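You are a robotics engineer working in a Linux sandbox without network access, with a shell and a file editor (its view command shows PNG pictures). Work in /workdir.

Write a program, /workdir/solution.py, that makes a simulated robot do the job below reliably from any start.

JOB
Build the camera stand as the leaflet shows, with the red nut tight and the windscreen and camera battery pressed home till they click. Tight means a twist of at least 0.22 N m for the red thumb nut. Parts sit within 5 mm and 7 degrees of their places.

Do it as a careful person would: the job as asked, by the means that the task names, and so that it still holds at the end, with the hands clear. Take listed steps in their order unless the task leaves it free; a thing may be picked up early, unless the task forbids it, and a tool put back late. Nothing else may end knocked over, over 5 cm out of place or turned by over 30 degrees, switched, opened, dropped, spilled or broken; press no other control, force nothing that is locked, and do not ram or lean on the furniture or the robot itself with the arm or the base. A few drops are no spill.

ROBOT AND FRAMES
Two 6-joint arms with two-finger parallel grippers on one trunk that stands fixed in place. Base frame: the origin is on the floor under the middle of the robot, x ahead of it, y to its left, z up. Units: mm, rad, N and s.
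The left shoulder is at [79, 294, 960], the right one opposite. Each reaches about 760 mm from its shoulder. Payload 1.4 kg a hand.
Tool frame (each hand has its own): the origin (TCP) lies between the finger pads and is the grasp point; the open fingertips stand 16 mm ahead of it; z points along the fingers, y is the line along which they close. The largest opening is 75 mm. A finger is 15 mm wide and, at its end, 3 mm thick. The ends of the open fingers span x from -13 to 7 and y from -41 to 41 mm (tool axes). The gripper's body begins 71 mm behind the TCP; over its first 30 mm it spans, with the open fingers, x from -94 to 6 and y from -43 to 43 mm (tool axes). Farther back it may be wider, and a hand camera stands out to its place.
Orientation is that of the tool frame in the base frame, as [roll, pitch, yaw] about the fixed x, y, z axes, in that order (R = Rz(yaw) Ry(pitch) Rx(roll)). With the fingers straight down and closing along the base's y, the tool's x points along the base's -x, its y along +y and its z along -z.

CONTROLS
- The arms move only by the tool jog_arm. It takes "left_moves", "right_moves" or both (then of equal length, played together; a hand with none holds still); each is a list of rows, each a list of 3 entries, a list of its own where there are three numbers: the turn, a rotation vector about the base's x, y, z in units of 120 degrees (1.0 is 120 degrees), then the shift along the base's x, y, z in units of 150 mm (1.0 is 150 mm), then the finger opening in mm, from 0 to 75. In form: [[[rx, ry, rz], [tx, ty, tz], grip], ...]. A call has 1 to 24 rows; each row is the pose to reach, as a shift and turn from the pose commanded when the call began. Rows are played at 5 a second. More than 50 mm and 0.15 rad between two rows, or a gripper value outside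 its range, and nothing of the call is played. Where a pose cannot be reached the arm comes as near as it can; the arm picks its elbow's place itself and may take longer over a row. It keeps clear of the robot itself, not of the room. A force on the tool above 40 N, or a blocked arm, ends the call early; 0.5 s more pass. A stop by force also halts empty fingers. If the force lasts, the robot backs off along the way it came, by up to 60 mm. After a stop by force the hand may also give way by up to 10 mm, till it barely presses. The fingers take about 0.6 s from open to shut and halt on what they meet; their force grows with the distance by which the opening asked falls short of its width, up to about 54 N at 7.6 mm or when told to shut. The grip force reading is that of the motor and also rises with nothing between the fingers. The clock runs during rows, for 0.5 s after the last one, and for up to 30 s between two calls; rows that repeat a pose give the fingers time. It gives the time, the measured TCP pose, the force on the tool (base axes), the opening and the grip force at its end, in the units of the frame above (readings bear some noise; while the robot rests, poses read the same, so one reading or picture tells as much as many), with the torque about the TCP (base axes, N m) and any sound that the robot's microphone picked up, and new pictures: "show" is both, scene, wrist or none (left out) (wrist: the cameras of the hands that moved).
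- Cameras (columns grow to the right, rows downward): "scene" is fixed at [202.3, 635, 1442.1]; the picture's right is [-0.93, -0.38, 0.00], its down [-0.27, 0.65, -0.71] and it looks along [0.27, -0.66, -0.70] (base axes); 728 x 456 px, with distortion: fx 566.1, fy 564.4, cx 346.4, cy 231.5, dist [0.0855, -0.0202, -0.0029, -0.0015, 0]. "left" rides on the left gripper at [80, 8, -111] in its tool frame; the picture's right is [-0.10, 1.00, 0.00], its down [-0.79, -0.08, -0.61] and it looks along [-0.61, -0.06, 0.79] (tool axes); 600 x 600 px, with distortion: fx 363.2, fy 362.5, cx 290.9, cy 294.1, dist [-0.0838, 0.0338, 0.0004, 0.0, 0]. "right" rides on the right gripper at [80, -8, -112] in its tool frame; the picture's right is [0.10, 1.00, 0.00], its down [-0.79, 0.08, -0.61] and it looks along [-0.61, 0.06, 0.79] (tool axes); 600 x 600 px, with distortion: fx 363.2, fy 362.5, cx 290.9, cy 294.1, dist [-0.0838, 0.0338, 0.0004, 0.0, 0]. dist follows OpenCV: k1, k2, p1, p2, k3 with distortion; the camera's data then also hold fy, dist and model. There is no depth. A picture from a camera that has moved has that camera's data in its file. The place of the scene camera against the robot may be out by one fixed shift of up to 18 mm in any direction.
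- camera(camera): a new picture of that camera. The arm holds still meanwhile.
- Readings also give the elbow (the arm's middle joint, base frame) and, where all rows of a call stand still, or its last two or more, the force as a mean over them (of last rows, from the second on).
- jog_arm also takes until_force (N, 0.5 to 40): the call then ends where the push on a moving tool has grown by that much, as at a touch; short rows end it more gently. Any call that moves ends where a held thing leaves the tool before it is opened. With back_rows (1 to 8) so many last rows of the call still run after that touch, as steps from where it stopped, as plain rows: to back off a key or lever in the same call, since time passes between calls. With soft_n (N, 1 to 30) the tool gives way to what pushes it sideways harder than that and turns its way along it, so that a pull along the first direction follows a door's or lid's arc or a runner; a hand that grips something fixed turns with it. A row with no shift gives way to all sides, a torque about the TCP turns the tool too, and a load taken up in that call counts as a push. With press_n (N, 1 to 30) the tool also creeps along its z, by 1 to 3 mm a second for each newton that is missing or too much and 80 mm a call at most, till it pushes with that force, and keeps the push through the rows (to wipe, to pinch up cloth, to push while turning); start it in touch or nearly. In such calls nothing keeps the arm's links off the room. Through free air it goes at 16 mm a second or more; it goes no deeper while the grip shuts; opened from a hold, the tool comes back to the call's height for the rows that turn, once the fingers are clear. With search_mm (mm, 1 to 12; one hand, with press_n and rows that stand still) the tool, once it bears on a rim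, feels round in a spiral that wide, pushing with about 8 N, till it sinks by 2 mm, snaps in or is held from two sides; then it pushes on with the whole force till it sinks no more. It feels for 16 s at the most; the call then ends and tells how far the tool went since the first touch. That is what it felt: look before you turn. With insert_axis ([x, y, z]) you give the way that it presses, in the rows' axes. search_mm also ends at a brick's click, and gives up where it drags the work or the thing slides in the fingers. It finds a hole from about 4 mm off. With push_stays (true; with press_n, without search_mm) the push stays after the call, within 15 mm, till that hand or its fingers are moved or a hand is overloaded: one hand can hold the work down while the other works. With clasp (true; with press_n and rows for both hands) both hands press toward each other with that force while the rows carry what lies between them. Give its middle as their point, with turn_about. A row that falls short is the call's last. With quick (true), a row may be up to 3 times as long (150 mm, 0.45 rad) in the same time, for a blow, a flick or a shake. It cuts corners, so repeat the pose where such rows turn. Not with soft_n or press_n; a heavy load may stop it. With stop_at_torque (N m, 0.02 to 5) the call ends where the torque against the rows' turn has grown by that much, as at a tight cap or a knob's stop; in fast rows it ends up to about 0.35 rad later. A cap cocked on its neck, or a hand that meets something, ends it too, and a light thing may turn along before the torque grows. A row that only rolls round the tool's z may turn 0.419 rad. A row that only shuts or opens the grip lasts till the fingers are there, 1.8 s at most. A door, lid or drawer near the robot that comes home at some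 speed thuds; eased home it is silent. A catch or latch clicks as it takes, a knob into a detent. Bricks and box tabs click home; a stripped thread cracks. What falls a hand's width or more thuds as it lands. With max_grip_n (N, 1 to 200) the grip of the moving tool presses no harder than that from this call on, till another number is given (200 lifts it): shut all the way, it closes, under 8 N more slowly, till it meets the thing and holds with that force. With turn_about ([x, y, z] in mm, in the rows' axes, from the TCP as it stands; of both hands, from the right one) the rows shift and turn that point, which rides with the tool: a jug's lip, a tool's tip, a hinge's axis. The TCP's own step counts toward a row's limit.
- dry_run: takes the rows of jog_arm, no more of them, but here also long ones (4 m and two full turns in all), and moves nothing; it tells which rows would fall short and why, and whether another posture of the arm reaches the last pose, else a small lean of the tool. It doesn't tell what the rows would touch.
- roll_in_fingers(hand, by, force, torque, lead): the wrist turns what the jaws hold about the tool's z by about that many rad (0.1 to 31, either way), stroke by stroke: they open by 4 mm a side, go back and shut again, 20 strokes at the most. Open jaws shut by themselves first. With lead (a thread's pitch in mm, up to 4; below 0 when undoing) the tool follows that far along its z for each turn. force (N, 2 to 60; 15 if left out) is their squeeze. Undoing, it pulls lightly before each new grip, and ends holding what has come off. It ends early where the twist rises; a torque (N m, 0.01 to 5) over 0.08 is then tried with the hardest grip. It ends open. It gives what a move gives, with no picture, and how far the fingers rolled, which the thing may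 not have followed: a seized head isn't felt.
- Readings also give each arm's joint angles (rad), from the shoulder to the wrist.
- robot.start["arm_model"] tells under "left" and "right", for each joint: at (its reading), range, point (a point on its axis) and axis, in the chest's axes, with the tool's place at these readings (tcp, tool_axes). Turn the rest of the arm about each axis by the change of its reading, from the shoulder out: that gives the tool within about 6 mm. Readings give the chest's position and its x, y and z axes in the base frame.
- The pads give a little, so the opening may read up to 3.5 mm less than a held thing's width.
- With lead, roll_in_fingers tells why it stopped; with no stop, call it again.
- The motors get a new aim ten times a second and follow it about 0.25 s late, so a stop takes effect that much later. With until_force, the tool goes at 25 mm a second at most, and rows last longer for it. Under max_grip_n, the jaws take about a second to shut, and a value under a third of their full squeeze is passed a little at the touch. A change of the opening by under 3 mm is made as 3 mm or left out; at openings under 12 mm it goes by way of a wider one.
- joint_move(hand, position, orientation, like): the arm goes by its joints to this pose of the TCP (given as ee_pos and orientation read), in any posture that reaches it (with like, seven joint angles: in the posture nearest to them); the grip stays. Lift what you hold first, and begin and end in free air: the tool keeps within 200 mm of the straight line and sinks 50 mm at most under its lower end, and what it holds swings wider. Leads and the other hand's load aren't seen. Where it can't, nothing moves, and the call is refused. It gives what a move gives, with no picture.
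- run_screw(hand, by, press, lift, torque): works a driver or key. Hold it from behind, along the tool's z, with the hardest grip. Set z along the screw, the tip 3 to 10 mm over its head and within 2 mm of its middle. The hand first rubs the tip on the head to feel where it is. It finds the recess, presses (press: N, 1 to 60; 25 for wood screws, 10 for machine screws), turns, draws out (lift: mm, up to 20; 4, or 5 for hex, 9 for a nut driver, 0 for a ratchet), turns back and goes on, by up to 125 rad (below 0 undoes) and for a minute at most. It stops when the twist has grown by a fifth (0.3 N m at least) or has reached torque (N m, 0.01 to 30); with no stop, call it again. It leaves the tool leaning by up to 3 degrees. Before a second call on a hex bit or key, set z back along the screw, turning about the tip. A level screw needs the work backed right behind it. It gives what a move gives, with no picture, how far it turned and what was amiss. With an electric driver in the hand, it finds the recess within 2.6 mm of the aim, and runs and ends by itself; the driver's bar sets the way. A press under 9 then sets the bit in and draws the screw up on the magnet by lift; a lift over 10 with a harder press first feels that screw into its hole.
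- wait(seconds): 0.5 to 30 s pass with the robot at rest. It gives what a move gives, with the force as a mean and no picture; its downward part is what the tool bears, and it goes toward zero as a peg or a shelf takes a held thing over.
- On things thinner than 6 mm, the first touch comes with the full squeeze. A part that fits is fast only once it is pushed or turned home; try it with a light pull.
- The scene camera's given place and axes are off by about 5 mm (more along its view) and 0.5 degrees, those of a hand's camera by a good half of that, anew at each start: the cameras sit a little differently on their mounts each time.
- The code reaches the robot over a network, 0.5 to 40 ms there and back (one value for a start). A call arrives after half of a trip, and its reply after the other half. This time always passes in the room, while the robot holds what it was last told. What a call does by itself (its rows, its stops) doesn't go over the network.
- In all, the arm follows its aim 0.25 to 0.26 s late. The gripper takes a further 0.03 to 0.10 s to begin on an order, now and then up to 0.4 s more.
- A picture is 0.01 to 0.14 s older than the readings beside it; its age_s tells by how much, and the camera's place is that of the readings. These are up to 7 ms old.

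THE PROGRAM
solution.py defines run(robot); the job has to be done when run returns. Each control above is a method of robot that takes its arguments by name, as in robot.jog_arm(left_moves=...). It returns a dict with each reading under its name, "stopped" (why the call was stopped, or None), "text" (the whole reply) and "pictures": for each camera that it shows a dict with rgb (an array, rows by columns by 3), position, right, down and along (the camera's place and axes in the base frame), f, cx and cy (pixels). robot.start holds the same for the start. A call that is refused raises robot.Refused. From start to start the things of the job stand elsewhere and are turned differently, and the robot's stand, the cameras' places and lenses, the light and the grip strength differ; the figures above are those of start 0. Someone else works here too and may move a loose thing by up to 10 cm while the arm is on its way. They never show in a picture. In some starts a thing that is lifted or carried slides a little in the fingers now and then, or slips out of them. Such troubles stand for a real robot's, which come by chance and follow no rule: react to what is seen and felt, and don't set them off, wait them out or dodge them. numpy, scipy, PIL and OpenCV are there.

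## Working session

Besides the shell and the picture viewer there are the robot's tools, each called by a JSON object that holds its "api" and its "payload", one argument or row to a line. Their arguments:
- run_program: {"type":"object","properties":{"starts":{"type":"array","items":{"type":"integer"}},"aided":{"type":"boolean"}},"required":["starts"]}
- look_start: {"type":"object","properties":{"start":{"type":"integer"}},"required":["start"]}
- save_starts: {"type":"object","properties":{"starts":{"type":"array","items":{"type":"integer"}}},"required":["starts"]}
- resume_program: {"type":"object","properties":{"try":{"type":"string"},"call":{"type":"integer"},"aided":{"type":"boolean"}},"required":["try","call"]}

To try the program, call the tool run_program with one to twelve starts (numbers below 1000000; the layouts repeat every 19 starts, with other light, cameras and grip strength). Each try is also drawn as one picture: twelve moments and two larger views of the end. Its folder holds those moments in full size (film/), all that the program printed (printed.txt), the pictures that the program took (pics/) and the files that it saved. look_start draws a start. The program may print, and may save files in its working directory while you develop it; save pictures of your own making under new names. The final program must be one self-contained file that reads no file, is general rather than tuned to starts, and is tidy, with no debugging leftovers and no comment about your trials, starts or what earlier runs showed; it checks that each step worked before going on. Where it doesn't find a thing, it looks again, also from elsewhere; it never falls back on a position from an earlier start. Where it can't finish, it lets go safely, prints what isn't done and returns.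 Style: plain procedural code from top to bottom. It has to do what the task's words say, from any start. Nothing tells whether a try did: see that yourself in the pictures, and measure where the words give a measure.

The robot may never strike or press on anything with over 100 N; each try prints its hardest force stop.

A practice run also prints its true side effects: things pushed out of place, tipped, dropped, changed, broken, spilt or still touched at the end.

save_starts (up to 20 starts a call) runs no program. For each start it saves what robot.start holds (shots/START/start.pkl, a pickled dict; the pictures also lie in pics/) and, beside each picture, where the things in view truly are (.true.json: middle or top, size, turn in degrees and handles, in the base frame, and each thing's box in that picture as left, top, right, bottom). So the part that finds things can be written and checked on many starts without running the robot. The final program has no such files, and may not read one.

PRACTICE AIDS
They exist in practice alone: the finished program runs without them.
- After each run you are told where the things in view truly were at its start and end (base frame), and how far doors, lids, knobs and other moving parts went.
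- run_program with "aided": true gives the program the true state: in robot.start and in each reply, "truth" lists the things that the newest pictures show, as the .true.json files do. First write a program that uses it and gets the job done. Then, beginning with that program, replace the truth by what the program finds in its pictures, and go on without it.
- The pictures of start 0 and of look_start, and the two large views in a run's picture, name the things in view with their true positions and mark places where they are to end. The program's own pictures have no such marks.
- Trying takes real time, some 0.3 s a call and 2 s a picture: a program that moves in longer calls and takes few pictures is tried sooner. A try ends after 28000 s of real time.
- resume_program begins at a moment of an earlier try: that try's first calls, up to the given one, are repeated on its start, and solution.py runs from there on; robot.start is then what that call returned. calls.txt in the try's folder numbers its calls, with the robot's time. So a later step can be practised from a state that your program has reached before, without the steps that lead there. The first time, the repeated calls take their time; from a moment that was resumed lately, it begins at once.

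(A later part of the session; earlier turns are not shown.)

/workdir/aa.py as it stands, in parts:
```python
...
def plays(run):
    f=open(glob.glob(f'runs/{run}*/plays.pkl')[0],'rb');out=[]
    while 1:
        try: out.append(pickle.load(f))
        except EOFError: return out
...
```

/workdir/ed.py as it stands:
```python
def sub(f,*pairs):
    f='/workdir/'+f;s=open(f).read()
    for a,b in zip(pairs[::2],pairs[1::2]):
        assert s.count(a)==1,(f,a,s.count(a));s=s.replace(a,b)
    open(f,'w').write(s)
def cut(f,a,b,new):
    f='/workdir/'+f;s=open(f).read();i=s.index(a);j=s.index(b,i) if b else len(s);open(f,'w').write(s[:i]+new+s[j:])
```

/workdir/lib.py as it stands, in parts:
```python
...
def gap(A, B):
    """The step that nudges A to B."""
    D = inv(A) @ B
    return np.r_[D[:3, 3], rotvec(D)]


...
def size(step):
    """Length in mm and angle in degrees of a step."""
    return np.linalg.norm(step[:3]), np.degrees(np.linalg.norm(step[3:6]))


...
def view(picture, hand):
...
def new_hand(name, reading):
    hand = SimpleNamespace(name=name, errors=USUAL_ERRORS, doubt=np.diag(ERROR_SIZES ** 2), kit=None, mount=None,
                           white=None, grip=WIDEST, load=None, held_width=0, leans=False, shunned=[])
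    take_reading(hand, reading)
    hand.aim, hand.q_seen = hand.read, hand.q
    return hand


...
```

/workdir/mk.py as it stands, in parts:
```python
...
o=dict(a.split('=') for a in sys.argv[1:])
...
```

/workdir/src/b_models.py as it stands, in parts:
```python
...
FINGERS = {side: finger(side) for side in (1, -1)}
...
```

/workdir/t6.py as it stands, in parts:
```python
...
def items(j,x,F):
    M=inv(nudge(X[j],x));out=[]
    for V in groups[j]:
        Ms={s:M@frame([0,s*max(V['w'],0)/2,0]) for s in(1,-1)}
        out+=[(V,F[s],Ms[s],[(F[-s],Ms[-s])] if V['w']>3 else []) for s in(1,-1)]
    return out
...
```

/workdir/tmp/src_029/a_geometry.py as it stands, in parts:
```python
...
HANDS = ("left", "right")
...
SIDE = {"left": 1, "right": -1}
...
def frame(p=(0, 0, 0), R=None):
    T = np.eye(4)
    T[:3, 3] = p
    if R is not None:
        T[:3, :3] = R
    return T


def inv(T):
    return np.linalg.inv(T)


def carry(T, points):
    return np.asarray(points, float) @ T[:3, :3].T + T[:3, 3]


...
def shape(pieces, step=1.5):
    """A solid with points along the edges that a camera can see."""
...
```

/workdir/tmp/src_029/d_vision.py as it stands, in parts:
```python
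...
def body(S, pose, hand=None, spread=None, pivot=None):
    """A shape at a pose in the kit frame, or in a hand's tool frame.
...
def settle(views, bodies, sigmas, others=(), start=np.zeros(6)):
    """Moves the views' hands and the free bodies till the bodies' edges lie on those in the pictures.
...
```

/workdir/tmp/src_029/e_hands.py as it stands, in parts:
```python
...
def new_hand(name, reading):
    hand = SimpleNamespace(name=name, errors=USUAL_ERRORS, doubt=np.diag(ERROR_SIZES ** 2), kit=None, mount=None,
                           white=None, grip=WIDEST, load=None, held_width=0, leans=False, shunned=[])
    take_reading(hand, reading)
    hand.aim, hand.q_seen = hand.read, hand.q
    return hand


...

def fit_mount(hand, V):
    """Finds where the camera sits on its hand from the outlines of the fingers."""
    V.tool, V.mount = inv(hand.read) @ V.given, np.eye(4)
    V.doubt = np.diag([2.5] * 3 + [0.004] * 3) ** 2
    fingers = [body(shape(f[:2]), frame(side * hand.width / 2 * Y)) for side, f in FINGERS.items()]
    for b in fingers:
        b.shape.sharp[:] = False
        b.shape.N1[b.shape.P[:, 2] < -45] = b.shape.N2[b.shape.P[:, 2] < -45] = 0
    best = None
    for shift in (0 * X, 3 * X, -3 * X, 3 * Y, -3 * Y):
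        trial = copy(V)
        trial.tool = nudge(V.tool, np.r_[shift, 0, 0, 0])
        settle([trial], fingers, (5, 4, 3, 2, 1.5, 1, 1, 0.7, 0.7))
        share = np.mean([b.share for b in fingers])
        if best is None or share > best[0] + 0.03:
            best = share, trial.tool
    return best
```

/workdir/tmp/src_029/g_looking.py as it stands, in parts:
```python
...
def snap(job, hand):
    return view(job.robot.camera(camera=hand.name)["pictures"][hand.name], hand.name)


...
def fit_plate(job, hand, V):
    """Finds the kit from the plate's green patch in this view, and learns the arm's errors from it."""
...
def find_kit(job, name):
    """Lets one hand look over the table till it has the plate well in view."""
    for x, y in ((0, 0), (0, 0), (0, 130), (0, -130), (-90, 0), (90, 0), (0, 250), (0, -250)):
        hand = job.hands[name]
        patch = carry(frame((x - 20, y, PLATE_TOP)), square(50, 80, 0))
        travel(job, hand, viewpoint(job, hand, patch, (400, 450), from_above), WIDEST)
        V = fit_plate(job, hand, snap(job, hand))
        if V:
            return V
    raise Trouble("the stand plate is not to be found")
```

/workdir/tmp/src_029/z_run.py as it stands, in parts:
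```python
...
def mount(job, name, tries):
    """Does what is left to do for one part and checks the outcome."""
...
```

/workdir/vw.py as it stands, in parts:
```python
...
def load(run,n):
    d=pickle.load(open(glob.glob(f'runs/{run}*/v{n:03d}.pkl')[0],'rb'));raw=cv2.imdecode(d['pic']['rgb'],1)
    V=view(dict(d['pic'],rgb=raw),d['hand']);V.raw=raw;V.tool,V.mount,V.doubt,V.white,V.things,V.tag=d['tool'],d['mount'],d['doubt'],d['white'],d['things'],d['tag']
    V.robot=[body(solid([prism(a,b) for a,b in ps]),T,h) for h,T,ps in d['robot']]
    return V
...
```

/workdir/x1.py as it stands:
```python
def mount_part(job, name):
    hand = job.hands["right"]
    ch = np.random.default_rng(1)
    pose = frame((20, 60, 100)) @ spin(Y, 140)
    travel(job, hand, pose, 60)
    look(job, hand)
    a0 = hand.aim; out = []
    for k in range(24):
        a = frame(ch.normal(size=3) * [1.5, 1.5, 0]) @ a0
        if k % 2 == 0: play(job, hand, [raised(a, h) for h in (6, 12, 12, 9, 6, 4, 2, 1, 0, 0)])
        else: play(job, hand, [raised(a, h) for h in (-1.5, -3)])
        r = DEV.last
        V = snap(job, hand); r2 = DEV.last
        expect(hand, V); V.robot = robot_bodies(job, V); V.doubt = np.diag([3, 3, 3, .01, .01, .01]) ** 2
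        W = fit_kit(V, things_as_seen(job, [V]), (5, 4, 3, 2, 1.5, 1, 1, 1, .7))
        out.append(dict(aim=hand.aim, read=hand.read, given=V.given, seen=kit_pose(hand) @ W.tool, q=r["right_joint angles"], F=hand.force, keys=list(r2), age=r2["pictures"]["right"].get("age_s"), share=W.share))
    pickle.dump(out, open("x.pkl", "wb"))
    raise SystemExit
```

```bash
cd /workdir; cat src/k_fitting.py src/z_run.py; cat dev.py mf.py ed.py
```

```text
# ---------------------------------------------------------------- putting the parts in

def watch(job, hand, name):
    """Sets the free hand's camera to see the seat from aside, if it can; gives the hands that see it."""
    S, watcher, tool = PARTS[name], job.hands[OTHER[hand.name]], tool_pose(hand)
    entry = raised(seat_of(job, name), S.depth)
    sight = unit((tool @ hand.mount)[:3, 3] - entry[:3, 3])
    later = [arm_solids(hand, postures_for(hand, T)[0], WIDEST)
             for T in (raised(tool, -S.depth - 10), backed(raised(tool, -S.depth - 10), APPROACH))]
    try:
        travel(job, watcher, viewpoint(
            job, watcher, carry(entry, np.vstack([ring(8, 6, 3), ring(8, 6, 15)])), (190, 230, 280),
            lambda back: 2.5 * np.abs(back @ sight) + 2 * np.abs(back[:, 2] - 0.42), (name,), sum(later, [])), WIDEST)
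    except Trouble:
        park(job, watcher)
        return [hand]
    return [hand, watcher]


def with_base(name, spread):
    return ({PARTS[name].base: SEATED} if PARTS[name].base in PARTS else {}) | {name: spread}


def misfit(job, hands, name, height):
    """Sees how the held part stands to its seat; gives the tool pose that has it so far above, and the step to that."""
    b, S, hand = job.things[name], PARTS[name], hands[0]
    views, bodies = observe(job, hands, with_base(name, IN_HAND))
    if not bodies[name].good:
        raise Trouble(f"the {name} does not show in the {hand.name} hand")
    pose = place_of(job, b)
    goal = raised(nearest_turn(S, seat_of(job, name), pose), height)
    return goal @ inv(b.pose), apart(pose, goal)


def line_up(job, hands, name):
    """Brings the held part just over its seat's mouth; gives the tool pose in which it would be home."""
    hand, b, height = hands[0], job.things[name], PARTS[name].depth + 5
    for tolerance in (0.7, 0.9, 1.2, np.inf):
        pose, step = misfit(job, hands, name, height)
        if max(np.linalg.norm(step[:2]), abs(step[2]) / 4, size(step)[1] / 2) < tolerance:
            return raised(pose, -height)
        home_in(job, hand, pose, b.pose[:3, 3])


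def shake(job, hand, tip, radius):
    """Circles and twists a little about the commanded pose, so that a part pressed on a rim slips in."""
    lever, aim = frame(tip), hand.aim
    play(job, hand, [shove(aim @ lever, np.sin(t) * np.r_[radius * np.cos(7 * t), radius * np.sin(7 * t), 0, 0, 0,
                                                        0.05 * np.sin(5 * t)]) @ inv(lever)
                     for t in np.linspace(0, np.pi, 24)])


def clicked(job):
    return "snap" in job.heard or "click" in job.heard


def ease_off(job, hand):
    play(job, hand, steps_to(hand.aim, apart(hand.aim, hand.read), 4, 0.03))


def sink(job, hand, home):
    """Lowers the held part into its seat, shaking it on the rim and leaning on it inside; gives the height left."""
    S, tip = PARTS[hand.load], job.things[hand.load].pose[:3, 3]

    def height():
        return carry(tool_pose(hand), tip)[2] - carry(home, tip)[2]

    start, slack, top = tool_pose(hand), apart(hand.read, hand.aim), height()
    now, force, shakes, job.heard = top, 0, [2, 3.5], ""
    snaps_in = S.clicks and not S.give
    for _ in range(30):
        outside = now > S.rim - 1.5
        goal = max(now - (4 if force else 11), S.rim - (1 if force else 4) if outside else S.slack - 2)
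        aim = leaning(hand, shove(reading_at(hand, raised(start, goal - top)), slack), tip, force)
        play(job, hand, steps_to(hand.aim, apart(hand.aim, aim), 2, 0.02) + [aim] * 2)
        before, now = now, height()
        if clicked(job) or now < S.slack + 1.5 + force / 3 and not snaps_in:
            break
        if before - now > 2:
            continue
        if now < S.rim - 2 or not force:
            force += 2
        elif shakes:
            shake(job, hand, tip, shakes.pop(0))
            now = height()
        else:
            break
        if force > S.push or hand.force[2] > 30:
            break
    if force:
        ease_off(job, hand)
    return now


def is_seated(job, name):
    S = PARTS[name]
    return not differ(S, job.things[name].pose, seat_of(job, name), *((5, 9) if name in job.fast else S.play))


def height_in_seat(job, name):
    """How far a part that stands in its seat is from home; inf if it is held, stands askew or lies elsewhere."""
    b, seat = job.things[name], seat_of(job, name)
    step = apart(seat, nearest_turn(b.shape, b.pose, seat))
    inside = np.linalg.norm(step[:2]) < 5 and -8 < step[2] < b.shape.rim - 2 and size(step)[1] < 9
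    return step[2] if inside and b.hand is None else np.inf


def inspect(job, hands, name):
    """Sees where a part that was let go has come to rest, if need be from elsewhere."""
    if not observe(job, hands, with_base(name, SETTLING))[1][name].good:
        hunt(job, name)


def put_in(job, name):
    """Brings the held part into its seat and lets it go."""
    b, S = job.things[name], PARTS[name]
    hand = job.hands[b.hand]
    park(job, job.hands[OTHER[hand.name]])
    travel(job, hand, raised(seat_of(job, name), S.depth + 20) @ inv(b.pose))
    hands = watch(job, hand, name)
    for _ in range(3):
        home = line_up(job, hands, name)
        if sink(job, hand, home) < S.rim - 4:
            break
        glide(job, hand, raised(home, S.depth + 14), 4)
    else:
        raise Trouble(f"the {name} does not enter its seat")
    if clicked(job):
        job.fast.add(name)
    step = misfit(job, hands, name, 0)[1]
    if name not in job.fast and (-step[2] > S.rim - 2 or size(step)[1] > 13):
        raise Trouble(f"the {name} slid in the fingers instead of entering its seat")
    let_go(job, hand)
    inspect(job, hands, name)


def press_home(job, name):
    """Presses on a part's top with the shut fingertips, harder and harder, till it clicks."""
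    b, S, tip = job.things[name], PARTS[name], np.array([5.6, 0, FINGERTIP])
    top = frame(carry(b.pose, S.corners[:, 2].max() * Z))
    tools = np.array([top @ spin(Z, heading) @ spin(Y, 180 - tilt) @ frame(-tip)
                      for heading in range(-90, 91, 10) for tilt in range(10, 61, 5)])
    costs = {side: tool_costs(hand, tools, np.zeros(len(tools)), 25, obstacles(job, hand, (name,), False), 0)
             + np.linalg.norm(twists(hand, postures_for(hand, tools), tip)[:, 3:], axis=1) / 40
             for side, hand in job.hands.items()}
    hand = job.hands[min(HANDS, key=lambda side: costs[side].min())]
    if costs[hand.name].min() == np.inf:
        raise Trouble(f"the {name} cannot be pressed home")
    pose = tools[costs[hand.name].argmin()]
    park(job, job.hands[OTHER[hand.name]])
    travel(job, hand, raised(pose, 20), 0)
    observe(job, [hand], with_base(name, SETTLING))
    pose = frame(carry(b.pose, S.corners[:, 2].max() * Z)) @ inv(top) @ pose
    home_in(job, hand, raised(pose, 3), tip)
    spot, base, job.heard = carry(reading_at(hand, pose), tip), hand.aim, ""
    for force in range(2, 36 if S.clicks else 10, 3):
        miss = spot - carry(hand.read, tip)
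        base = frame(miss * [0.5, 0.5, 0]) @ raised(base, carry(hand.read, tip)[2] - 2 - carry(base, tip)[2])
        aim = leaning(hand, base, tip, force)
        stopped = play(job, hand, steps_to(hand.aim, apart(hand.aim, aim), 2, 0.03) + [aim] * 3, may_stop=True)
        if clicked(job) or stopped or hand.force[2] > 33:
            break
    if clicked(job) or hand.force[2] > 28:
        job.fast.add(name)
    ease_off(job, hand)
    glide(job, hand, raised(tool_pose(hand), 25), 6)
    inspect(job, [hand], name)


TIGHT, NUT_PITCH = 0.38, 1.0
NUT_GRIP, NUT_TIP, NUT_OPENING = 16.0, np.array([0, 0, FINGERTIP - 6]), 43.0


def round_nut(centre, tilt, headings):
    return np.array([frame(centre) @ spin(Z, heading) @ spin(Y, 180 - tilt) @ frame(-NUT_TIP) for heading in headings])


def widest_stroke(job):
    """The hand, its tilt and the headings, clockwise, that let it turn the nut farthest in one stroke."""
    centre, headings, best = carry(seat_of(job, "nut"), NUT_GRIP * Z), np.arange(120, -121, -6), (0,)
    for hand, tilt in product(job.hands.values(), (35, 40, 45, 50, 55)):
        tools = round_nut(centre, tilt, headings)
        free = tool_costs(hand, tools, np.full(len(tools), 33.0), 7, obstacles(job, hand, ("nut",), False), 10) < np.inf
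        for stretch in np.split(np.arange(len(free)), np.flatnonzero(~free)):
            stretch = stretch[free[stretch]]
            stretch = stretch[max(0, len(stretch) - 19) // 2:][:19]
            if len(stretch) - abs(tilt - 44) / 10 > best[0]:
                best = len(stretch) - abs(tilt - 44) / 10, hand, tilt, headings[stretch]
    if best[0] < 5:
        raise Trouble("no hand has room to turn the nut")
    return best[1:]


def twist_on(hand):
    return (hand.torque - np.cross(hand.read[:3, :3] @ NUT_TIP / 1000, hand.force))[2]


def screw_down(job):
    """Turns the nut stroke by stroke, at last in small steps, till it takes well over the twist that is asked."""
    b, spread = job.things["nut"], (0.5, 0.5, 2, 1, 1, 8)
    hand, tilt, headings = widest_stroke(job)
    park(job, job.hands[OTHER[hand.name]])
    travel(job, hand, backed(round_nut(carry(b.pose, NUT_GRIP * Z), tilt, headings)[0], 30), NUT_OPENING)
    observe(job, [hand], {"nut": spread, "post": SEATED})
    glide(job, hand, round_nut(carry(b.pose, NUT_GRIP * Z), tilt, headings)[0], 5)
    idle, near, twist = [0.15], False, 0
    for stroke in range(int(3600 / np.ptp(headings))):
        poses = [reading_at(hand, T) for T in round_nut(carry(b.pose, NUT_GRIP * Z), tilt, headings)]
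        hand.grip = 0
        if near:
            set_grip(job, hand, 0, max_grip_n=200)
            for pose in poses[1:]:
                play(job, hand, [pose] * 3)
                twist = twist_on(hand) - np.median(idle)
                if twist > TIGHT:
                    break
        else:
            near = play(job, hand, [hand.aim, *poses[1:], poses[-1]], may_stop=True, max_grip_n=25, stop_at_torque=0.15)
            idle.append(twist_on(hand))
            near = near or idle[-1] > np.median(idle) + 0.12
        held = 28 < hand.width < 36
        if near:
            play(job, hand, [hand.read])
        if twist > TIGHT or not held:
            break
        hand.grip, k = NUT_OPENING, np.argmin([size(apart(hand.read, T))[1] for T in poses])
        play(job, hand, [hand.aim, *poses[k::-1], poses[0]], max_grip_n=200)
        b.pose = raised(b.pose, NUT_PITCH * (headings[k] - headings[0]) / 360)
        if stroke % 5 == 4:
            observe(job, [hand], {"nut": spread, "post": SEATED, "arm": SETTLING})
    hand.held_width = 34
    back_off(job, hand)
    observe(job, [hand], {"nut": spread, "post": SEATED, "arm": SETTLING})
    if not (held and twist > TIGHT):
        raise Trouble("the nut does not come tight")
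    job.fast.add("nut")


def bring_home(job, name):
    """Picks a part up, changes the grasp till it suits the seat, and puts the part in."""
    b = job.things[name]
    for _ in range(6):
        if b.hand is None:
            pick_up(job, name)
        (cost,), (turned,) = seating_costs(job, name, present_grasp(job, name))[b.hand]
        if cost < np.inf:
            b.pose = b.pose @ inv(turned)
            return put_in(job, name)
        regrasp(job, name)
    raise Trouble(f"the {name} does not come to lie well in a hand")


# ---------------------------------------------------------------- the job

ATTEMPTS = 7


def survey(job):
    """Finds the cameras' places on the hands, the kit and all the parts."""
    for hand in job.hands.values():
        hand.kit = frame((450, 50, 745))
        hand.mount = fit_mount(hand, view(job.robot.start["pictures"][hand.name], hand.name))[1]
    job.things["unknown"] = body(solid([*LOW_THINGS.pieces, box(30, 190, 50, 300, 0, 192)]), np.eye(4))
    views = []
    park(job, job.hands["right"])
    for name, spots in (("left", ((-110, 150), (50, 280))), ("right", ((-120, -130), (0, -320), (130, -100)))):
        views.append(find_kit(job, name))
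        hand = job.hands[name]
        if name == "left":
            job.hands["right"].kit = hand.kit
        for spot in spots:
            travel(job, hand, viewpoint(job, hand, square(30, 30, 75, spot), (270, 320, 370), from_above))
            views.append(look(job, hand))
        park(job, hand)
    del job.things["unknown"]
    for name in ("post", "microphone", "diffuser", "nut", "arm", "windscreen", "battery", "lamp", "camera"):
        found = search(job, name, views, holder_poses(PARTS[name]))
        if found:
            adopt(job, name, found)
        else:
            attempt(job, hunt, name, views)
    return views


def attempt(job, step, *arguments):
    """Does a step and tells whether it went through."""
    try:
        step(job, *arguments)
        return True
    except (Trouble, job.robot.Refused) as trouble:
        print(f"{step.__name__}: {trouble}")
        return False


def get_clear(job, hand):
    """Takes a hand out of what it was doing: a loaded one rises, an empty one opens and draws back."""
    ease_off(job, hand)
    if hand.load:
        glide(job, hand, raised(tool_pose(hand), PARTS[hand.load].depth + 15), 5)
    elif clearance(hand, posture(hand)[None], obstacles(job, hand), hand.width)[0] < 12 or hand.grip == 0:
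        hand.held_width = hand.width
        back_off(job, hand)


def put_aside(job, hand):
    """Lays the held part down on a free spot: on one of its sides if the hand can do that, else as it hangs."""
    name, b = hand.load, job.things[hand.load]
    S, hanging = b.shape, frame(R=place_of(job, b)[:3, :3])
    hanging = frame(-carry(hanging, S.middle) * [1, 1, 0] - carry(hanging, S.corners)[:, 2].min() * Z) @ hanging
    tools = np.array([raised(frame(spot), height) @ turned @ rest @ T @ inv(b.pose)
                      for height in (3, 10, 25) for rest, turns in [*[(rest, S.turns) for rest in S.rests], (hanging, [np.eye(4)])]
                      for spot in free_spots(job, name, 6) for turned in about_z(12) for T in turns]).reshape(-1, 4, 4)
    costs = tool_costs(hand, tools, np.full(len(tools), hand.held_width), 30, None, 10)
    for k in np.flatnonzero(costs < np.inf):
        if tool_costs(hand, tools[k:k + 1], np.array([hand.held_width]), 30, obstacles(job, hand, (), False), 10) < np.inf:
            park(job, job.hands[OTHER[hand.name]])
            travel(job, hand, raised(tools[k], 30))
            glide(job, hand, raised(tools[k], -2), 4)
            return let_go(job, hand)
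    raise Trouble(f"there is no place to lay the {name} down")


def recover(job, name, tries):
    """Frees the hands after trouble and finds out anew where the part is."""
    for hand in sorted(job.hands.values(), key=lambda hand: hand.load is not None):
        hand.shunned.append(tool_pose(hand))
        attempt(job, get_clear, hand)
    for hand in job.hands.values():
        if hand.load and (not attempt(job, check_hold, hand) or tries % 2 == 0 and PARTS[name].firm):
            put_aside(job, hand)
    if not any(hand.load for hand in job.hands.values()):
        hunt(job, name)


def mount(job, name, tries):
    """Does what is left to do for one part and checks the outcome."""
    S = PARTS[name]
    if tries:
        recover(job, name, tries)
    elif name not in job.things:
        hunt(job, name)
    if height_in_seat(job, name) == np.inf or tries % 3 == 2 and name != "nut" and not is_seated(job, name):
        job.fast.discard(name)
        bring_home(job, name)
    height = height_in_seat(job, name)
    if height < np.inf and name == "nut":
        screw_down(job)
    elif height < np.inf and (name not in job.fast if S.clicks else height > S.play[0] - 1):
        press_home(job, name)
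    if not is_seated(job, name) or S.clicks and name not in job.fast:
        raise Trouble(f"the {name} does not sit in its place")
    job.done.add(name)
    for hand in job.hands.values():
        hand.shunned = []


def build(job):
    for name in PARTS:
        if name not in job.done and not any(attempt(job, mount, name, tries) for tries in range(ATTEMPTS)):
            raise Trouble(f"giving up on the {name}")


def run(robot):
    job = SimpleNamespace(robot=robot, hands={name: new_hand(name, robot.start) for name in HANDS},
                          things={}, lost={}, fast=set(), done=set(), heard="")
    if attempt(job, survey):
        attempt(job, build)
    for hand in job.hands.values():
        if len(job.done) < len(PARTS):
            attempt(job, get_clear, hand)
        if hand.load:
            attempt(job, put_aside, hand)
    for hand in job.hands.values():
        attempt(job, park, hand)
    left = [name for name in PARTS if name not in job.done]
    print("Not done: " + ", ".join(left) if left else "The camera stand is built.")


# ======== practice only ========
import pickle, time, traceback, os, base64, sys
np.set_printoptions(precision=1, suppress=True, linewidth=220)
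LOGF = open("log.txt", "w", buffering=1)
DEV = SimpleNamespace(calls=0, time=0, job=None, n=0, depth=0, views=[], last=None)
def say(*a): print(f"[{DEV.calls} {DEV.time:.0f}s]" + " " * DEV.depth, *a, file=LOGF)
def short(s): return "(%.1f %.1f %.1f|%.1f %.1f %.1f)" % (*s[:3], *np.degrees(s[3:6]))
class Spy:
    def __init__(s, robot): s.r = robot; s.start = robot.start; s.Refused = robot.Refused
    def __getattr__(s, k):
        f = getattr(s.r, k)
        def g(**kw):
            r = f(**kw); DEV.calls += 1; DEV.time = r.get("time", DEV.time); DEV.last = r
            if k != "camera":
                extra = [l for l in r["text"].split("\n") if not l.startswith(("left_", "right_", "chest", "time", "left joints", "right joints"))]
                opts = {a: b for a, b in kw.items() if not a.endswith("_moves")}
                h = "left" if "left_moves" in kw or kw.get("hand") == "left" else "right"
                if extra or r["stopped"]:
                    say("   >", k, h, opts, "F", r.get(h + "_wrist_force"), "T", r.get(h + "_wrist_torque"), "w", r.get(h + "_width"), r.get(h + "_gripper_force"), "|", extra)
            return r
        return g
def traced(name, tell):
    f = globals()[name]
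    def g(*a, **k):
        say(name, tell(*a, **k)); DEV.depth += 0
        try: return f(*a, **k)
        finally: DEV.depth -= 1
    globals()[name] = g
def tilt_of(T): return "p%s tilt%.0f az%.0f" % (T[:3, 3], np.degrees(np.arccos(-T[2, 2])), np.degrees(np.arctan2(T[1, 2], T[0, 2])))
traced("take", lambda job, hand, name, grasp, width, slant=np.eye(4): f"{name} {hand.name} w{width} slant{np.degrees(rotvec(slant)).round()}{slant[2, 3]:.0f} {tilt_of(place_of(job, job.things[name]) @ grasp)} grasp {grasp[:3, 3]} {grasp[:3, 2]}")
traced("put_in", lambda job, name: f"{name} {tilt_of(seat_of(job, name) @ inv(job.things[name].pose))}")
traced("set_down", lambda job, hand, pose: f"{pose[:3, 3]}")
traced("hand_over", lambda job, giver, grasp, width, meeting: f"{tilt_of(meeting @ inv(job.things[giver.load].pose))}")
traced("let_go", lambda job, hand: f"F {hand.force} slack {short(apart(hand.read, hand.aim))}")
_play = play
PLAYS = open("plays.pkl", "wb")
def play(job, hand, poses, *a, **k):
    try: return _play(job, hand, poses, *a, **k)
    finally:
        pickle.dump(dict(call=DEV.calls, hand=hand.name, aim=hand.aim, last=poses[-1], read=hand.read, force=hand.force, torque=hand.torque, load=hand.load, width=hand.width,
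                         joints=DEV.last.get(hand.name + "_joint angles"), still=len(poses) > 1 and np.allclose(poses[-1], poses[-2])), PLAYS); PLAYS.flush()
_view = view
def view(picture, hand):
    V = _view(picture, hand); V.raw = picture["rgb"]; V.pic = {k: v for k, v in picture.items() if k != "rgb"}
    return V
def draw(V, items, centre, half, px=260):
    c = pixels(V, np.array(centre, float)); hw = half * 363 / np.linalg.norm(lens_pose(V)[:3, 3] - centre); sc = px / (2 * hw)
    up = pixels(V, np.array(centre, float) + Z) - c; a = np.degrees(np.arctan2(up[0], -up[1]))
    A = cv2.getRotationMatrix2D((float(c[0]), float(c[1])), a, sc); A[:, 2] += px / 2 - c
    im = cv2.warpAffine((255 * (V.raw[:, :, ::-1] / 255.) ** 0.7).astype(np.uint8), A, (px, px), flags=cv2.INTER_CUBIC)
    for S, T in items:
        i = edges_in_sight(V, S, T, [(o.shape, body_pose(V, o), 1) for o in V.robot])[::2]
        for u in pixels(V, carry(T, S.P[i])) @ A[:, :2].T + A[:, 2]: cv2.circle(im, (int(u[0] * 8), int(u[1] * 8)), 4, (255, 0, 255), -1, cv2.LINE_AA, 3)
    return im
def keep_view(V, job, tag):
    DEV.n += 1
    things = {n: (b.hand, b.pose, place_of(job, b)) for n, b in job.things.items() if n in PARTS}
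    pickle.dump(dict(pic=dict(V.pic, rgb=cv2.imencode(".png", V.raw)[1]), hand=V.hand, tool=V.tool, mount=V.mount, doubt=V.doubt, things=things, white=V.white, tag=tag,
                     robot=[(o.hand, o.pose, [(p["low"], p["high"]) for p in o.shape.pieces]) for o in V.robot]), open("v%03d.pkl" % DEV.n, "wb"))
_observe = observe
def observe(job, hands, spreads):
    before = [tool_pose(h) for h in hands]
    views, bodies = _observe(job, hands, spreads)
    ims = []
    for V in views:
        keep_view(V, job, list(spreads))
        poses = [(b.shape, next(W.tool for W in views if W.hand == b.hand) @ b.pose if b.hand else b.pose) for b in bodies.values()][::-1]
        S, T = poses[0]
        ims.append(draw(V, poses, carry(T, S.middle) if len(views) == 1 else (T[:3, 3] * 2 + carry(T, S.middle)) / 3, min(S.radius + 15, 60)))
    cv2.imwrite("o%03d.jpg" % DEV.n, np.hstack(ims))
    say(f"o{DEV.n:03d}", " ".join(f"{V.hand[0]} kit{V.share:.2f} {short(apart(T, V.tool))}" for V, T in zip(views, before)), " ".join(f"{n} {b.share:.2f}/{b.seen} {short(b.went)}" for n, b in bodies.items()))
    return views, bodies
_misfit = misfit
def misfit(job, hands, name, height):
    pose, step = _misfit(job, hands, name, height); say("misfit", height, short(step), "F", hands[0].force); return pose, step
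_home_in = home_in
def home_in(job, hand, pose, tip, **k):
    c = DEV.calls; _home_in(job, hand, pose, tip, **k); say("home_in", DEV.calls - c, short(apart(tool_pose(hand) @ frame(tip), pose @ frame(tip))))
_sink = sink
def sink(job, hand, home):
    c = DEV.calls; r = _sink(job, hand, home); say("sink", DEV.calls - c, "reached %.1f" % r, short(apart(home, tool_pose(hand))), "F", hand.force); return r
_leaning = leaning
def leaning(hand, pose, tip, force):
    if force: say("  lean", force, "tip", carry(tool_pose(hand), tip), "F", hand.force)
    return _leaning(hand, pose, tip, force)
_twist_on = twist_on
def twist_on(hand):
    t = _twist_on(hand); say("  twist %.2f w %.1f" % (t, hand.width)); return t
traced("press_home", lambda job, name: name)
traced("hunt", lambda job, name, views=(): name)
traced("put_aside", lambda job, hand: hand.load)
_adopt = adopt
def adopt(job, name, found):
    _adopt(job, name, found); b = found[0]; say("  adopt", name, carry(b.pose, b.shape.middle), "up", b.pose[2, :3], "%.2f %.2f %d" % (b.share, b.match, b.seen), [round(float(b.score)) for b in found[:3]])
_look_at = look_at
def look_at(job, points, *a):
    V = _look_at(job, points, *a); keep_view(V, job, "look_at"); say("  look_at v%03d" % DEV.n, V.hand, points.mean(0), "kit %.2f" % V.share); return V
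def attempt(job, step, *arguments):
    try:
        step(job, *arguments); return True
    except (Trouble, job.robot.Refused) as trouble:
        say("TROUBLE", *[f"{f.name}:{f.lineno}" for f in traceback.extract_tb(sys.exc_info()[2]) if f.name != "g"][1:], repr(trouble)); print(f"[{DEV.calls}] {trouble}"[:110]); return False
_hollow_match = hollow_match; DEV.hollow = []
def hollow_match(V, S, pose):
    h = _hollow_match(V, S, pose); DEV.hollow.append(round(float(h), 1)); return h
_make_sure = make_sure
def make_sure(job, name):
    b = job.things[name]; r = [round(float(s)) for s, _ in b.rivals]; T = b.pose; c = DEV.calls; _make_sure(job, name); say("make_sure", name, r, DEV.hollow, "calls", DEV.calls - c, "changed", differ(b.shape, T, b.pose, 6, 25))
traced("shake", lambda job, hand, tip, radius: f"{radius} slack {short(apart(hand.read, hand.aim))} F {hand.force}")
def snapshot(job, tag):
    state = dict(hands=job.hands, things={n: {k: v for k, v in vars(b).items() if k != "shape"} for n, b in job.things.items() if n in PARTS}, calls=DEV.calls, n=DEV.n,
                 more={k: v for k, v in vars(job).items() if k not in ("robot", "hands", "things", "views")})
    pickle.dump(state, open(f"state_{tag}.pkl", "wb")); say("STATE", tag, DEV.calls)
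_mount = mount
def mount(job, name, tries):
    snapshot(job, name + (str(tries) if tries else "")); _mount(job, name, tries + RESUMED.pop(name, 0))
    say("DONE", name, "offset %.1f mm %.1f deg" % offset(PARTS[name], job.things[name].pose, seat_of(job, name)))
    if name == STOP_AFTER: raise SystemExit
RESUMED = {}
_survey = survey
def survey(job):
    DEV.job = job
    if STATE is None:
        views = _survey(job)
        for V in views: keep_view(V, job, "survey")
        say("survey", " ".join("%.2f" % V.share for V in views), "missing", [n for n in PARTS if n not in job.things])
        return views
    st = pickle.loads(base64.b64decode(STATE))
    job.hands = st["hands"]; job.things = {n: SimpleNamespace(shape=PARTS[n], **d) for n, d in st["things"].items()}; vars(job).update(st["more"]); DEV.calls = st["calls"]; DEV.n = st["n"]
    if FROM[-1].isdigit(): RESUMED[FROM[:-1]] = int(FROM[-1])
_run = run
def run(robot):
    t = time.time()
    try: _run(Spy(robot)); snapshot(DEV.job, 'end')
    except SystemExit: snapshot(DEV.job, 'end')
    except Exception:
        say(*[f"{f.name}:{f.lineno}" for f in traceback.extract_tb(sys.exc_info()[2])], repr(sys.exc_info()[1])); print(repr(sys.exc_info()[1]))
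        if DEV.job: snapshot(DEV.job, "end")
    say("END real %.0f s" % (time.time() - t))
STATE, FROM, STOP_AFTER = None, None, None
from aa import *
from vw import load
import re
for s in sys.argv[1:]:
    run=f'029_start{s}';P=plays(run)
    for name in HANDS:
        rows=[]
        for n in range(1,60):
            V=load(run,n)
            if V.hand!=name: continue
            # the reading that fits this picture
            p=min((p for p in P if p['hand']==name),key=lambda p:np.linalg.norm(carry(p['read'],(80,8*SIDE[name],-111.4))-V.given[:3,3]))
            if p['width']<70: continue
            h=SimpleNamespace(read=p['read'],width=p['width']);used=V.mount;given=inv(p['read'])@V.given
            share,T=fit_mount(h,V);rows.append(np.r_[share,T[:3,3]])
            if len(rows)==7: break
        print(s,name,'given',given[:3,3].round(1),'used',used[:3,3].round(1),' '.join('%.2f(%.1f %.1f %.1f)'%tuple(r) for r in rows))
def sub(f,*pairs):
    f='/workdir/'+f;s=open(f).read()
    for a,b in zip(pairs[::2],pairs[1::2]):
        assert s.count(a)==1,(f,a,s.count(a));s=s.replace(a,b)
    open(f,'w').write(s)
def cut(f,a,b,new):
    f='/workdir/'+f;s=open(f).read();i=s.index(a);j=s.index(b,i) if b else len(s);open(f,'w').write(s[:i]+new+s[j:])
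```

```bash
cd /workdir; python - <<'E'
from ed import *
cut('src/e_hands.py','def fit_mount(hand, V):',None,'''def fit_mount(hand, V):
    """Finds where the camera sits on its hand from the outlines of the fingers, unless that is known better."""
    V = copy(V)
    V.tool, V.mount = inv(hand.read) @ V.given, np.eye(4)
    V.doubt = np.diag([3, 3, 5] + [0.004] * 3) ** 2
    fingers = [body(shape(f[:2]), frame(side * hand.width / 2 * Y)) for side, f in FINGERS.items()]
    for b in fingers:
        b.shape.sharp[:] = False
        b.shape.N1[b.shape.P[:, 2] < -45] = b.shape.N2[b.shape.P[:, 2] < -45] = 0
    for shift in sorted(product((0, -3, 3, -6, 6), (0, -3, 3, -6, 6), (0, -7, 7, -14, 14)), key=np.linalg.norm):
        trial = copy(V)
        settle([trial], fingers, (4, 3, 2, 2, 1.5, 1, 1, 0.7, 0.7), start=np.r_[shift, 0, 0, 0])
        share = np.mean([b.share for b in fingers])
        if share > hand.mount_share + 0.02:
            hand.mount, hand.mount_share = trial.tool, share
''')
sub('src/e_hands.py','''kit=None, mount=None,
                           white=None, grip''','''kit=None, mount=None,
                           mount_share=-1, white=None, grip''')
E
cat > mf.py <<'E'
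from aa import *
from vw import load
import re,time,pickle
for s in sys.argv[1:]:
    run=f'029_start{s}';P=plays(run)
    for name in HANDS:
        rows=[];t=time.time()
        for n in range(1,60):
            V=load(run,n)
            if V.hand!=name: continue
            # the reading that fits this picture
            p=min((p for p in P if p['hand']==name),key=lambda p:np.linalg.norm(carry(p['read'],(80,8*SIDE[name],-111.4))-V.given[:3,3]))
            if p['width']<70: continue
            h=SimpleNamespace(read=p['read'],width=p['width'],mount_share=-1);used=V.mount;given=inv(p['read'])@V.given
            fit_mount(h,V);rows.append(np.r_[h.mount_share,h.mount[:3,3]])
            if len(rows)==4: break
        print(s,name,'given',given[:3,3].round(1),'used',used[:3,3].round(1),' '.join('%.2f(%.1f %.1f %.1f)'%tuple(r) for r in rows),'%.1fs'%((time.time()-t)/4))
E
python mk.py >/dev/null; ls runs/029_start26/pics | head; python mf.py 26 28 36 32
```

```text
000_left.json
000_left.png
000_right.json
000_right.png
000_scene.json
000_scene.png
004_left.json
004_left.png
006_left.json
006_left.png
26 left given [  79.2    7.3 -110. ] used [  79.9    4.6 -111.8] 0.77(79.8 4.2 -111.9) 0.78(79.8 4.4 -111.7) 0.80(80.0 4.2 -111.6) 0.76(80.7 4.6 -112.0) 2.2s
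26 right given [  81.3   -6.5 -111.6] used [  77.8   -9.1 -116.6] 0.77(71.8 -5.6 -106.1) 0.75(71.9 -5.4 -106.1) 0.77(71.8 -5.6 -106.0) 0.78(71.9 -5.5 -106.0) 1.8s
28 left given [  81.8    7.8 -111.2] used [  76.4    7.4 -110.8] 0.80(76.5 7.3 -110.9) 0.79(76.3 7.3 -110.8) 0.83(76.5 7.5 -110.6) 0.79(76.6 7.3 -110.6) 2.2s
28 right given [  78.8   -9.1 -111. ] used [  72.4   -9.8 -104.3] 0.78(72.1 -10.0 -104.2) 0.77(72.3 -9.8 -104.4) 0.79(72.2 -10.0 -104.2) 0.76(72.2 -10.1 -104.1) 2.4s
36 left given [  79.5    9.7 -111.1] used [  80.6    4.9 -113. ] 0.80(80.6 5.0 -113.1) 0.82(80.5 5.0 -113.1) 0.76(80.7 4.9 -113.4) 0.74(80.6 5.1 -113.4) 2.4s
36 right given [  81.1   -9.2 -111.4] used [  79.2   -9.8 -112.2] 0.78(79.2 -9.6 -112.1) 0.79(79.2 -9.6 -112.2) 0.77(79.1 -9.7 -112.2) 0.77(79.2 -9.8 -112.2) 1.8s
32 left given [  80.2    9.5 -111.8] used [  79.     9.9 -109.1] 0.79(78.8 10.0 -109.3) 0.75(78.8 10.0 -109.3) 0.79(78.8 9.9 -109.2) 0.68(79.5 10.3 -109.9) 1.9s
32 right given [  80.6   -9.2 -110.8] used [  83.2   -9.  -113.4] 0.77(82.9 -9.2 -113.8) 0.80(83.1 -9.2 -113.6) 0.77(83.1 -8.9 -113.7) 0.76(83.0 -9.1 -113.6) 2.3s
```

```bash
cd /workdir; python - <<'E'
from ed import *
sub('src/z_run.py','''        hand.mount = fit_mount(hand, view(job.robot.start["pictures"][hand.name], hand.name))[1]
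''','''        fit_mount(hand, view(job.robot.start["pictures"][hand.name], hand.name))
''')
sub('src/g_looking.py','''        V = fit_plate(job, hand, snap(job, hand))
        if V:
''','''        V = snap(job, hand)
        fit_mount(hand, V)
        V = fit_plate(job, hand, V)
        if V:
''')
E
python mk.py >/dev/null; cat > tmp/q.py <<'E'
import sys;sys.path.insert(0,'/workdir')
from lib import *
import pickle
for s in range(19):
    st=pickle.load(open(f'shots/{s}/start.pkl','rb'));o=[]
    for n in HANDS:
        h=new_hand(n,st);V=view(st['pictures'][n],n);fit_mount(h,V);g=inv(h.read)@V.given
        o.append('%.2f %s %.2f'%(h.mount_share,gap(g,h.mount)[:3].round(1),size(gap(g,h.mount))[1]))
    print(s,*o)
E
python tmp/q.py; cat aa.py st.py; ./lg 029_start36 | head -70
```

```text
0 0.80 [ 3.  -4.3 -3.3] 0.16 0.80 [ 1.2  0.7 -0.4] 0.08
1 0.80 [-3.2  1.7 -3.2] 0.13 0.77 [ 1.9 -0.8  3. ] 0.14
2 0.81 [2.1 1.5 0.3] 0.15 0.81 [-2.4  2.7  0.5] 0.15
3 0.80 [-1.7 -0.6 -5.6] 0.08 0.75 [-1.4 -3.   4.5] 0.08
4 0.79 [-0.1  0.5 -1.9] 0.17 0.79 [ 2.4 -2.5 -8.9] 0.08
5 0.79 [ 0.5 -2.2  1.8] 0.33 0.79 [-2.4 -2.7 -1.7] 0.13
6 0.77 [ 1.8 -0.6  3.2] 0.13 0.77 [ 2.2 -3.  -2.5] 0.19
7 0.79 [2.8 0.3 1.9] 0.21 0.79 [-2.4  0.1  2. ] 0.18
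8 0.78 [-3.8  0.2 -0.4] 0.11 0.85 [-2.8 -0.3 -2.2] 0.19
9 0.79 [ 4.4  1.6 -3.4] 0.20 0.84 [ 2.3 -3.9  3.7] 0.19
10 0.80 [ 1.3 -0.3  1.4] 0.22 0.80 [ 0.6 -3.2  6.9] 0.25
11 0.81 [-1.4 -0.6 -1.8] 0.25 0.80 [0.9 0.9 3.6] 0.05
12 0.79 [-0.5 -1.9  2.6] 0.08 0.75 [-4.   1.5 -2.1] 0.26
13 0.78 [ 1.3 -1.9 -1.5] 0.14 0.81 [-2.6  0.4  5.1] 0.04
14 0.79 [-2.9  1.6 -3. ] 0.11 0.79 [-0.3 -0.3  3.6] 0.09
15 0.75 [1.5 2.2 2.7] 0.07 0.78 [-5.2  3.2 -1.1] 0.10
16 0.74 [1.5 0.1 5.2] 0.12 0.75 [-2.5  1.7  4.2] 0.16
17 0.79 [-3.1  0.8  5.2] 0.10 0.79 [-0.2  0.6 -1.3] 0.01
18 0.80 [ 0.1 -4.4 -1.9] 0.07 0.81 [-1.3 -1.7 -1.3] 0.20
from st import *
def plays(run):
    f=open(glob.glob(f'runs/{run}*/plays.pkl')[0],'rb');out=[]
    while 1:
        try: out.append(pickle.load(f))
        except EOFError: return out
def parts(name,read,w):
    T,j=forward(name,backward(name,read));T,j=T[0],j[0]
    return dict(fing=carry(T,np.vstack([p+s*w/2*Y for s,p in FINGER_SKIN.items()])),palm=carry(T,PALM_SKIN),
        **{n:np.linspace(j[k],j[k+1],12) for k,n in enumerate(('upper','fore','wl','wm'))})
def gaps(a,b):
    from scipy.spatial.distance import cdist
    r=lambda n:0 if n in('fing','palm') else 42
    return sorted((round(cdist(p,q).min()-r(m)-r(n)),m,n) for m,p in a.items() for n,q in b.items())
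if __name__=='__main__':
  rows=[]
  for d in sorted(glob.glob('runs/02[89]*')):
    run=d.split('/')[1];last={};log=open(d+'/log.txt').read()
    import re
    bad={int(m) for m in re.findall(r'\[(\d+) \d+s\].*meet the other arm',log)}
    for p in plays(run):
        last[p['hand']]=parts(p['hand'],p['read'],p['width'])
        if len(last)==2: rows.append((run,p['call'],p['call'] in bad,gaps(last['left'],last['right'])[:3]))
  print('blocked');[print(r) for r in [r for r in rows if r[2]][::14]]
  print('free');seen=set()
  for r in sorted((r for r in rows if not r[2]),key=lambda r:r[3][0][0]):
    key=(r[3][0][1:])
    if key not in seen: seen.add(key);print(r)
from lib import *
import lib,pickle,glob,sys,time
np.set_printoptions(precision=2,suppress=True,linewidth=200)
def state(run,tag):
    st=pickle.load(open(glob.glob(f'runs/{run}*/state_{tag}.pkl')[0],'rb'))
    job=SimpleNamespace(robot=None,hands=st['hands'],things={n:SimpleNamespace(shape=PARTS[n],**d) for n,d in st['things'].items()});vars(job).update(st['more'])
    return job
def tilt_of(T): return "p%s tilt%.0f az%.0f" % (T[:3, 3].round(0), np.degrees(np.arccos(-T[2, 2])), np.degrees(np.arctan2(T[1, 2], T[0, 2])))
def why(job,hand,T,width,lift,by,skip):
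    solids=obstacles(job,hand,skip,False)
    qs=[postures_for(hand,t[None]) for t in (T,backed(T,APPROACH),raised(T,lift))]
    return tilt_of(T),'q',qs[0][0],'margin',[round(leeway(q)[0],2) for q in qs],'free',[round(clearance(hand,q,solids,opened(width,by))[0],1) for q in qs]
== 029_start36
[17 34s] hunt camera
[39 193s] hand_over p[-100.1   89.9  164.6] tilt76 az81
[77 259s] DONE lamp offset 0.5 mm 1.2 deg
[106 306s] shake 2 slack (0.0 0.0 0.0|0.0 0.0 0.0) F [0.  0.2 1.4]
[108 311s] shake 3.5 slack (0.0 0.0 0.0|0.0 0.0 0.0) F [-3.8 -5.4 -0.1]
[131 330s] shake 2 slack (0.0 0.0 0.0|0.0 0.0 0.0) F [ 1.4  1.7 -0.5]
[133 335s] shake 3.5 slack (0.0 0.0 0.0|0.0 0.0 0.0) F [-4.2 -5.2 -0.8]
[156 355s] shake 2 slack (0.0 0.0 0.0|0.0 0.0 0.0) F [2.2 2.8 0.5]
[158 360s] shake 3.5 slack (0.0 0.0 0.0|0.0 0.0 0.0) F [-3.6 -3.   0.4]
[162 365s] TROUBLE mount:2323 mount:2173 bring_home:2077 put_in:1956 Trouble('the diffuser does not enter its seat')
[172 383s] TROUBLE mount:2323 mount:2173 bring_home:2077 put_in:1951 line_up:1871 home_in:2285 home_in:856 play:2245 play:817 Trouble('the right arm does not get through'
[198 417s] shake 2 slack (0.0 0.0 0.0|0.0 0.0 0.0) F [2.5 2.9 1.5]
[200 420s] shake 3.5 slack (0.0 0.0 0.0|0.0 0.0 0.0) F [-0.8 -0.5 -1.2]
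[223 438s] shake 2 slack (0.0 0.0 0.0|0.0 0.0 0.0) F [-2.  -3.   0.2]
[225 443s] shake 3.5 slack (0.0 0.0 0.0|0.0 0.0 0.0) F [-1.  -0.6  1.3]
[248 462s] shake 2 slack (0.0 0.0 0.0|0.0 0.0 0.0) F [1.2 2.8 1. ]
[250 466s] shake 3.5 slack (0.0 0.0 0.0|0.0 0.0 0.0) F [1.2 1.2 0.5]
[254 470s] TROUBLE mount:2323 mount:2173 bring_home:2077 put_in:1956 Trouble('the diffuser does not enter its seat')
[277 505s] DONE diffuser offset 0.5 mm 1.0 deg
[305 551s] DONE microphone offset 2.2 mm 0.2 deg
[316 592s] set_down [-90.  251.   14.9]
[360 702s] press_home windscreen
[371 727s]    > jog_arm right {} F [2.9, 1.2, 13.1] T [0.02, 0.0, -0.03] w 0.0 39.6 | ['heard: snap']
[374 730s] DONE windscreen offset 0.5 mm 0.8 deg
[419 802s] DONE post offset 0.9 mm 0.9 deg
[428 824s] set_down [-30. 265.   0.]
[463 881s] DONE arm offset 2.3 mm 3.8 deg
[553 1191s] DONE nut offset 2.6 mm 2.0 deg
[579 1233s] DONE camera offset 0.3 mm 0.3 deg
[583 1245s] TROUBLE mount:2323 mount:2173 bring_home:2073 pick_up:1760 make_sure:2315 make_sure:1752 Trouble('the battery is not where it was')
[585 1246s] hunt battery
[622 1313s]    > jog_arm right {} F [0.0, -1.8, 11.6] T [0.11, -0.31, 0.14] w 24.1 51.7 | ['heard: snap']
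[629 1319s] DONE battery offset 0.6 mm 2.3 deg
[631 1330s] END real 1228 s
```

```bash
cd /workdir; grep -c "meet the other arm" runs/02[6-9]*/log.txt | grep -v ":0"; grep -h "meet the other arm" runs/029_start36/log.txt | cut -c1-330 | sed -n '1p;8p;30p'; cat runs/029*/log.txt | grep -o "| \[.*" | sed 's/[0-9.]\+/N/g' | cut -c1-200 | sort | uniq -c | sort -rn | head -20; grep -h TROUBLE runs/029*/log.txt | sed 's/.*Trouble/T/' | sort | uniq -c | sort -rn
```

```text
runs/029_start36/log.txt:98
[90 290s]    > jog_arm right {} F [-7.6, -7.1, -2.1] T [0.03, -0.05, 0.03] w 54.2 17.8 | ['right hand out of reach, approached as far as the arm can: row 4 (row 4: the arm would meet the other arm; short by 3.0 mm and 0.0 rad)']
[101 302s]    > jog_arm right {} F [2.7, 2.6, 0.8] T [0.02, 0.04, 0.05] w 54.2 18.4 | ['right hand out of reach, approached as far as the arm can: row 4 (row 4: the arm would meet the other arm; short by 3.0 mm and 0.0 rad)']
[134 337s]    > jog_arm right {} F [0.3, 0.4, 1.3] T [0.01, -0.01, 0.07] w 54.2 17.8 | ['right hand out of reach, approached as far as the arm can: row 8 (row 8: the arm would meet the other arm; short by 5.0 mm and 0.035 rad)']
     97 | ['right hand out of reach, approached as far as the arm can: row N (row N: the arm would meet the other arm; short by N mm and N rad)']
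     24 | ['heard: snap']
      9 | ['stopped in row N (left hand): the torque grew by the amount asked; the commanded pose is now the measured one']
      3 | ['stopped in row N (right hand): the torque grew by the amount asked; the commanded pose is now the measured one']
      1 | ['left hand out of reach, approached as far as the arm can: row N (row N: the arm would meet the other arm; short by N mm and N rad)']
      3 T('the right hand did not get hold of the battery')
      3 T('the diffuser does not enter its seat')
      2 T('the nut does not show in the right hand')
      1 T('the windscreen is not where it was')
      1 T('the right arm does not get through')
      1 T('the left hand did not get hold of the lamp')
      1 T('the battery is not where it was')
      1 T('the arm is not where it was')
```

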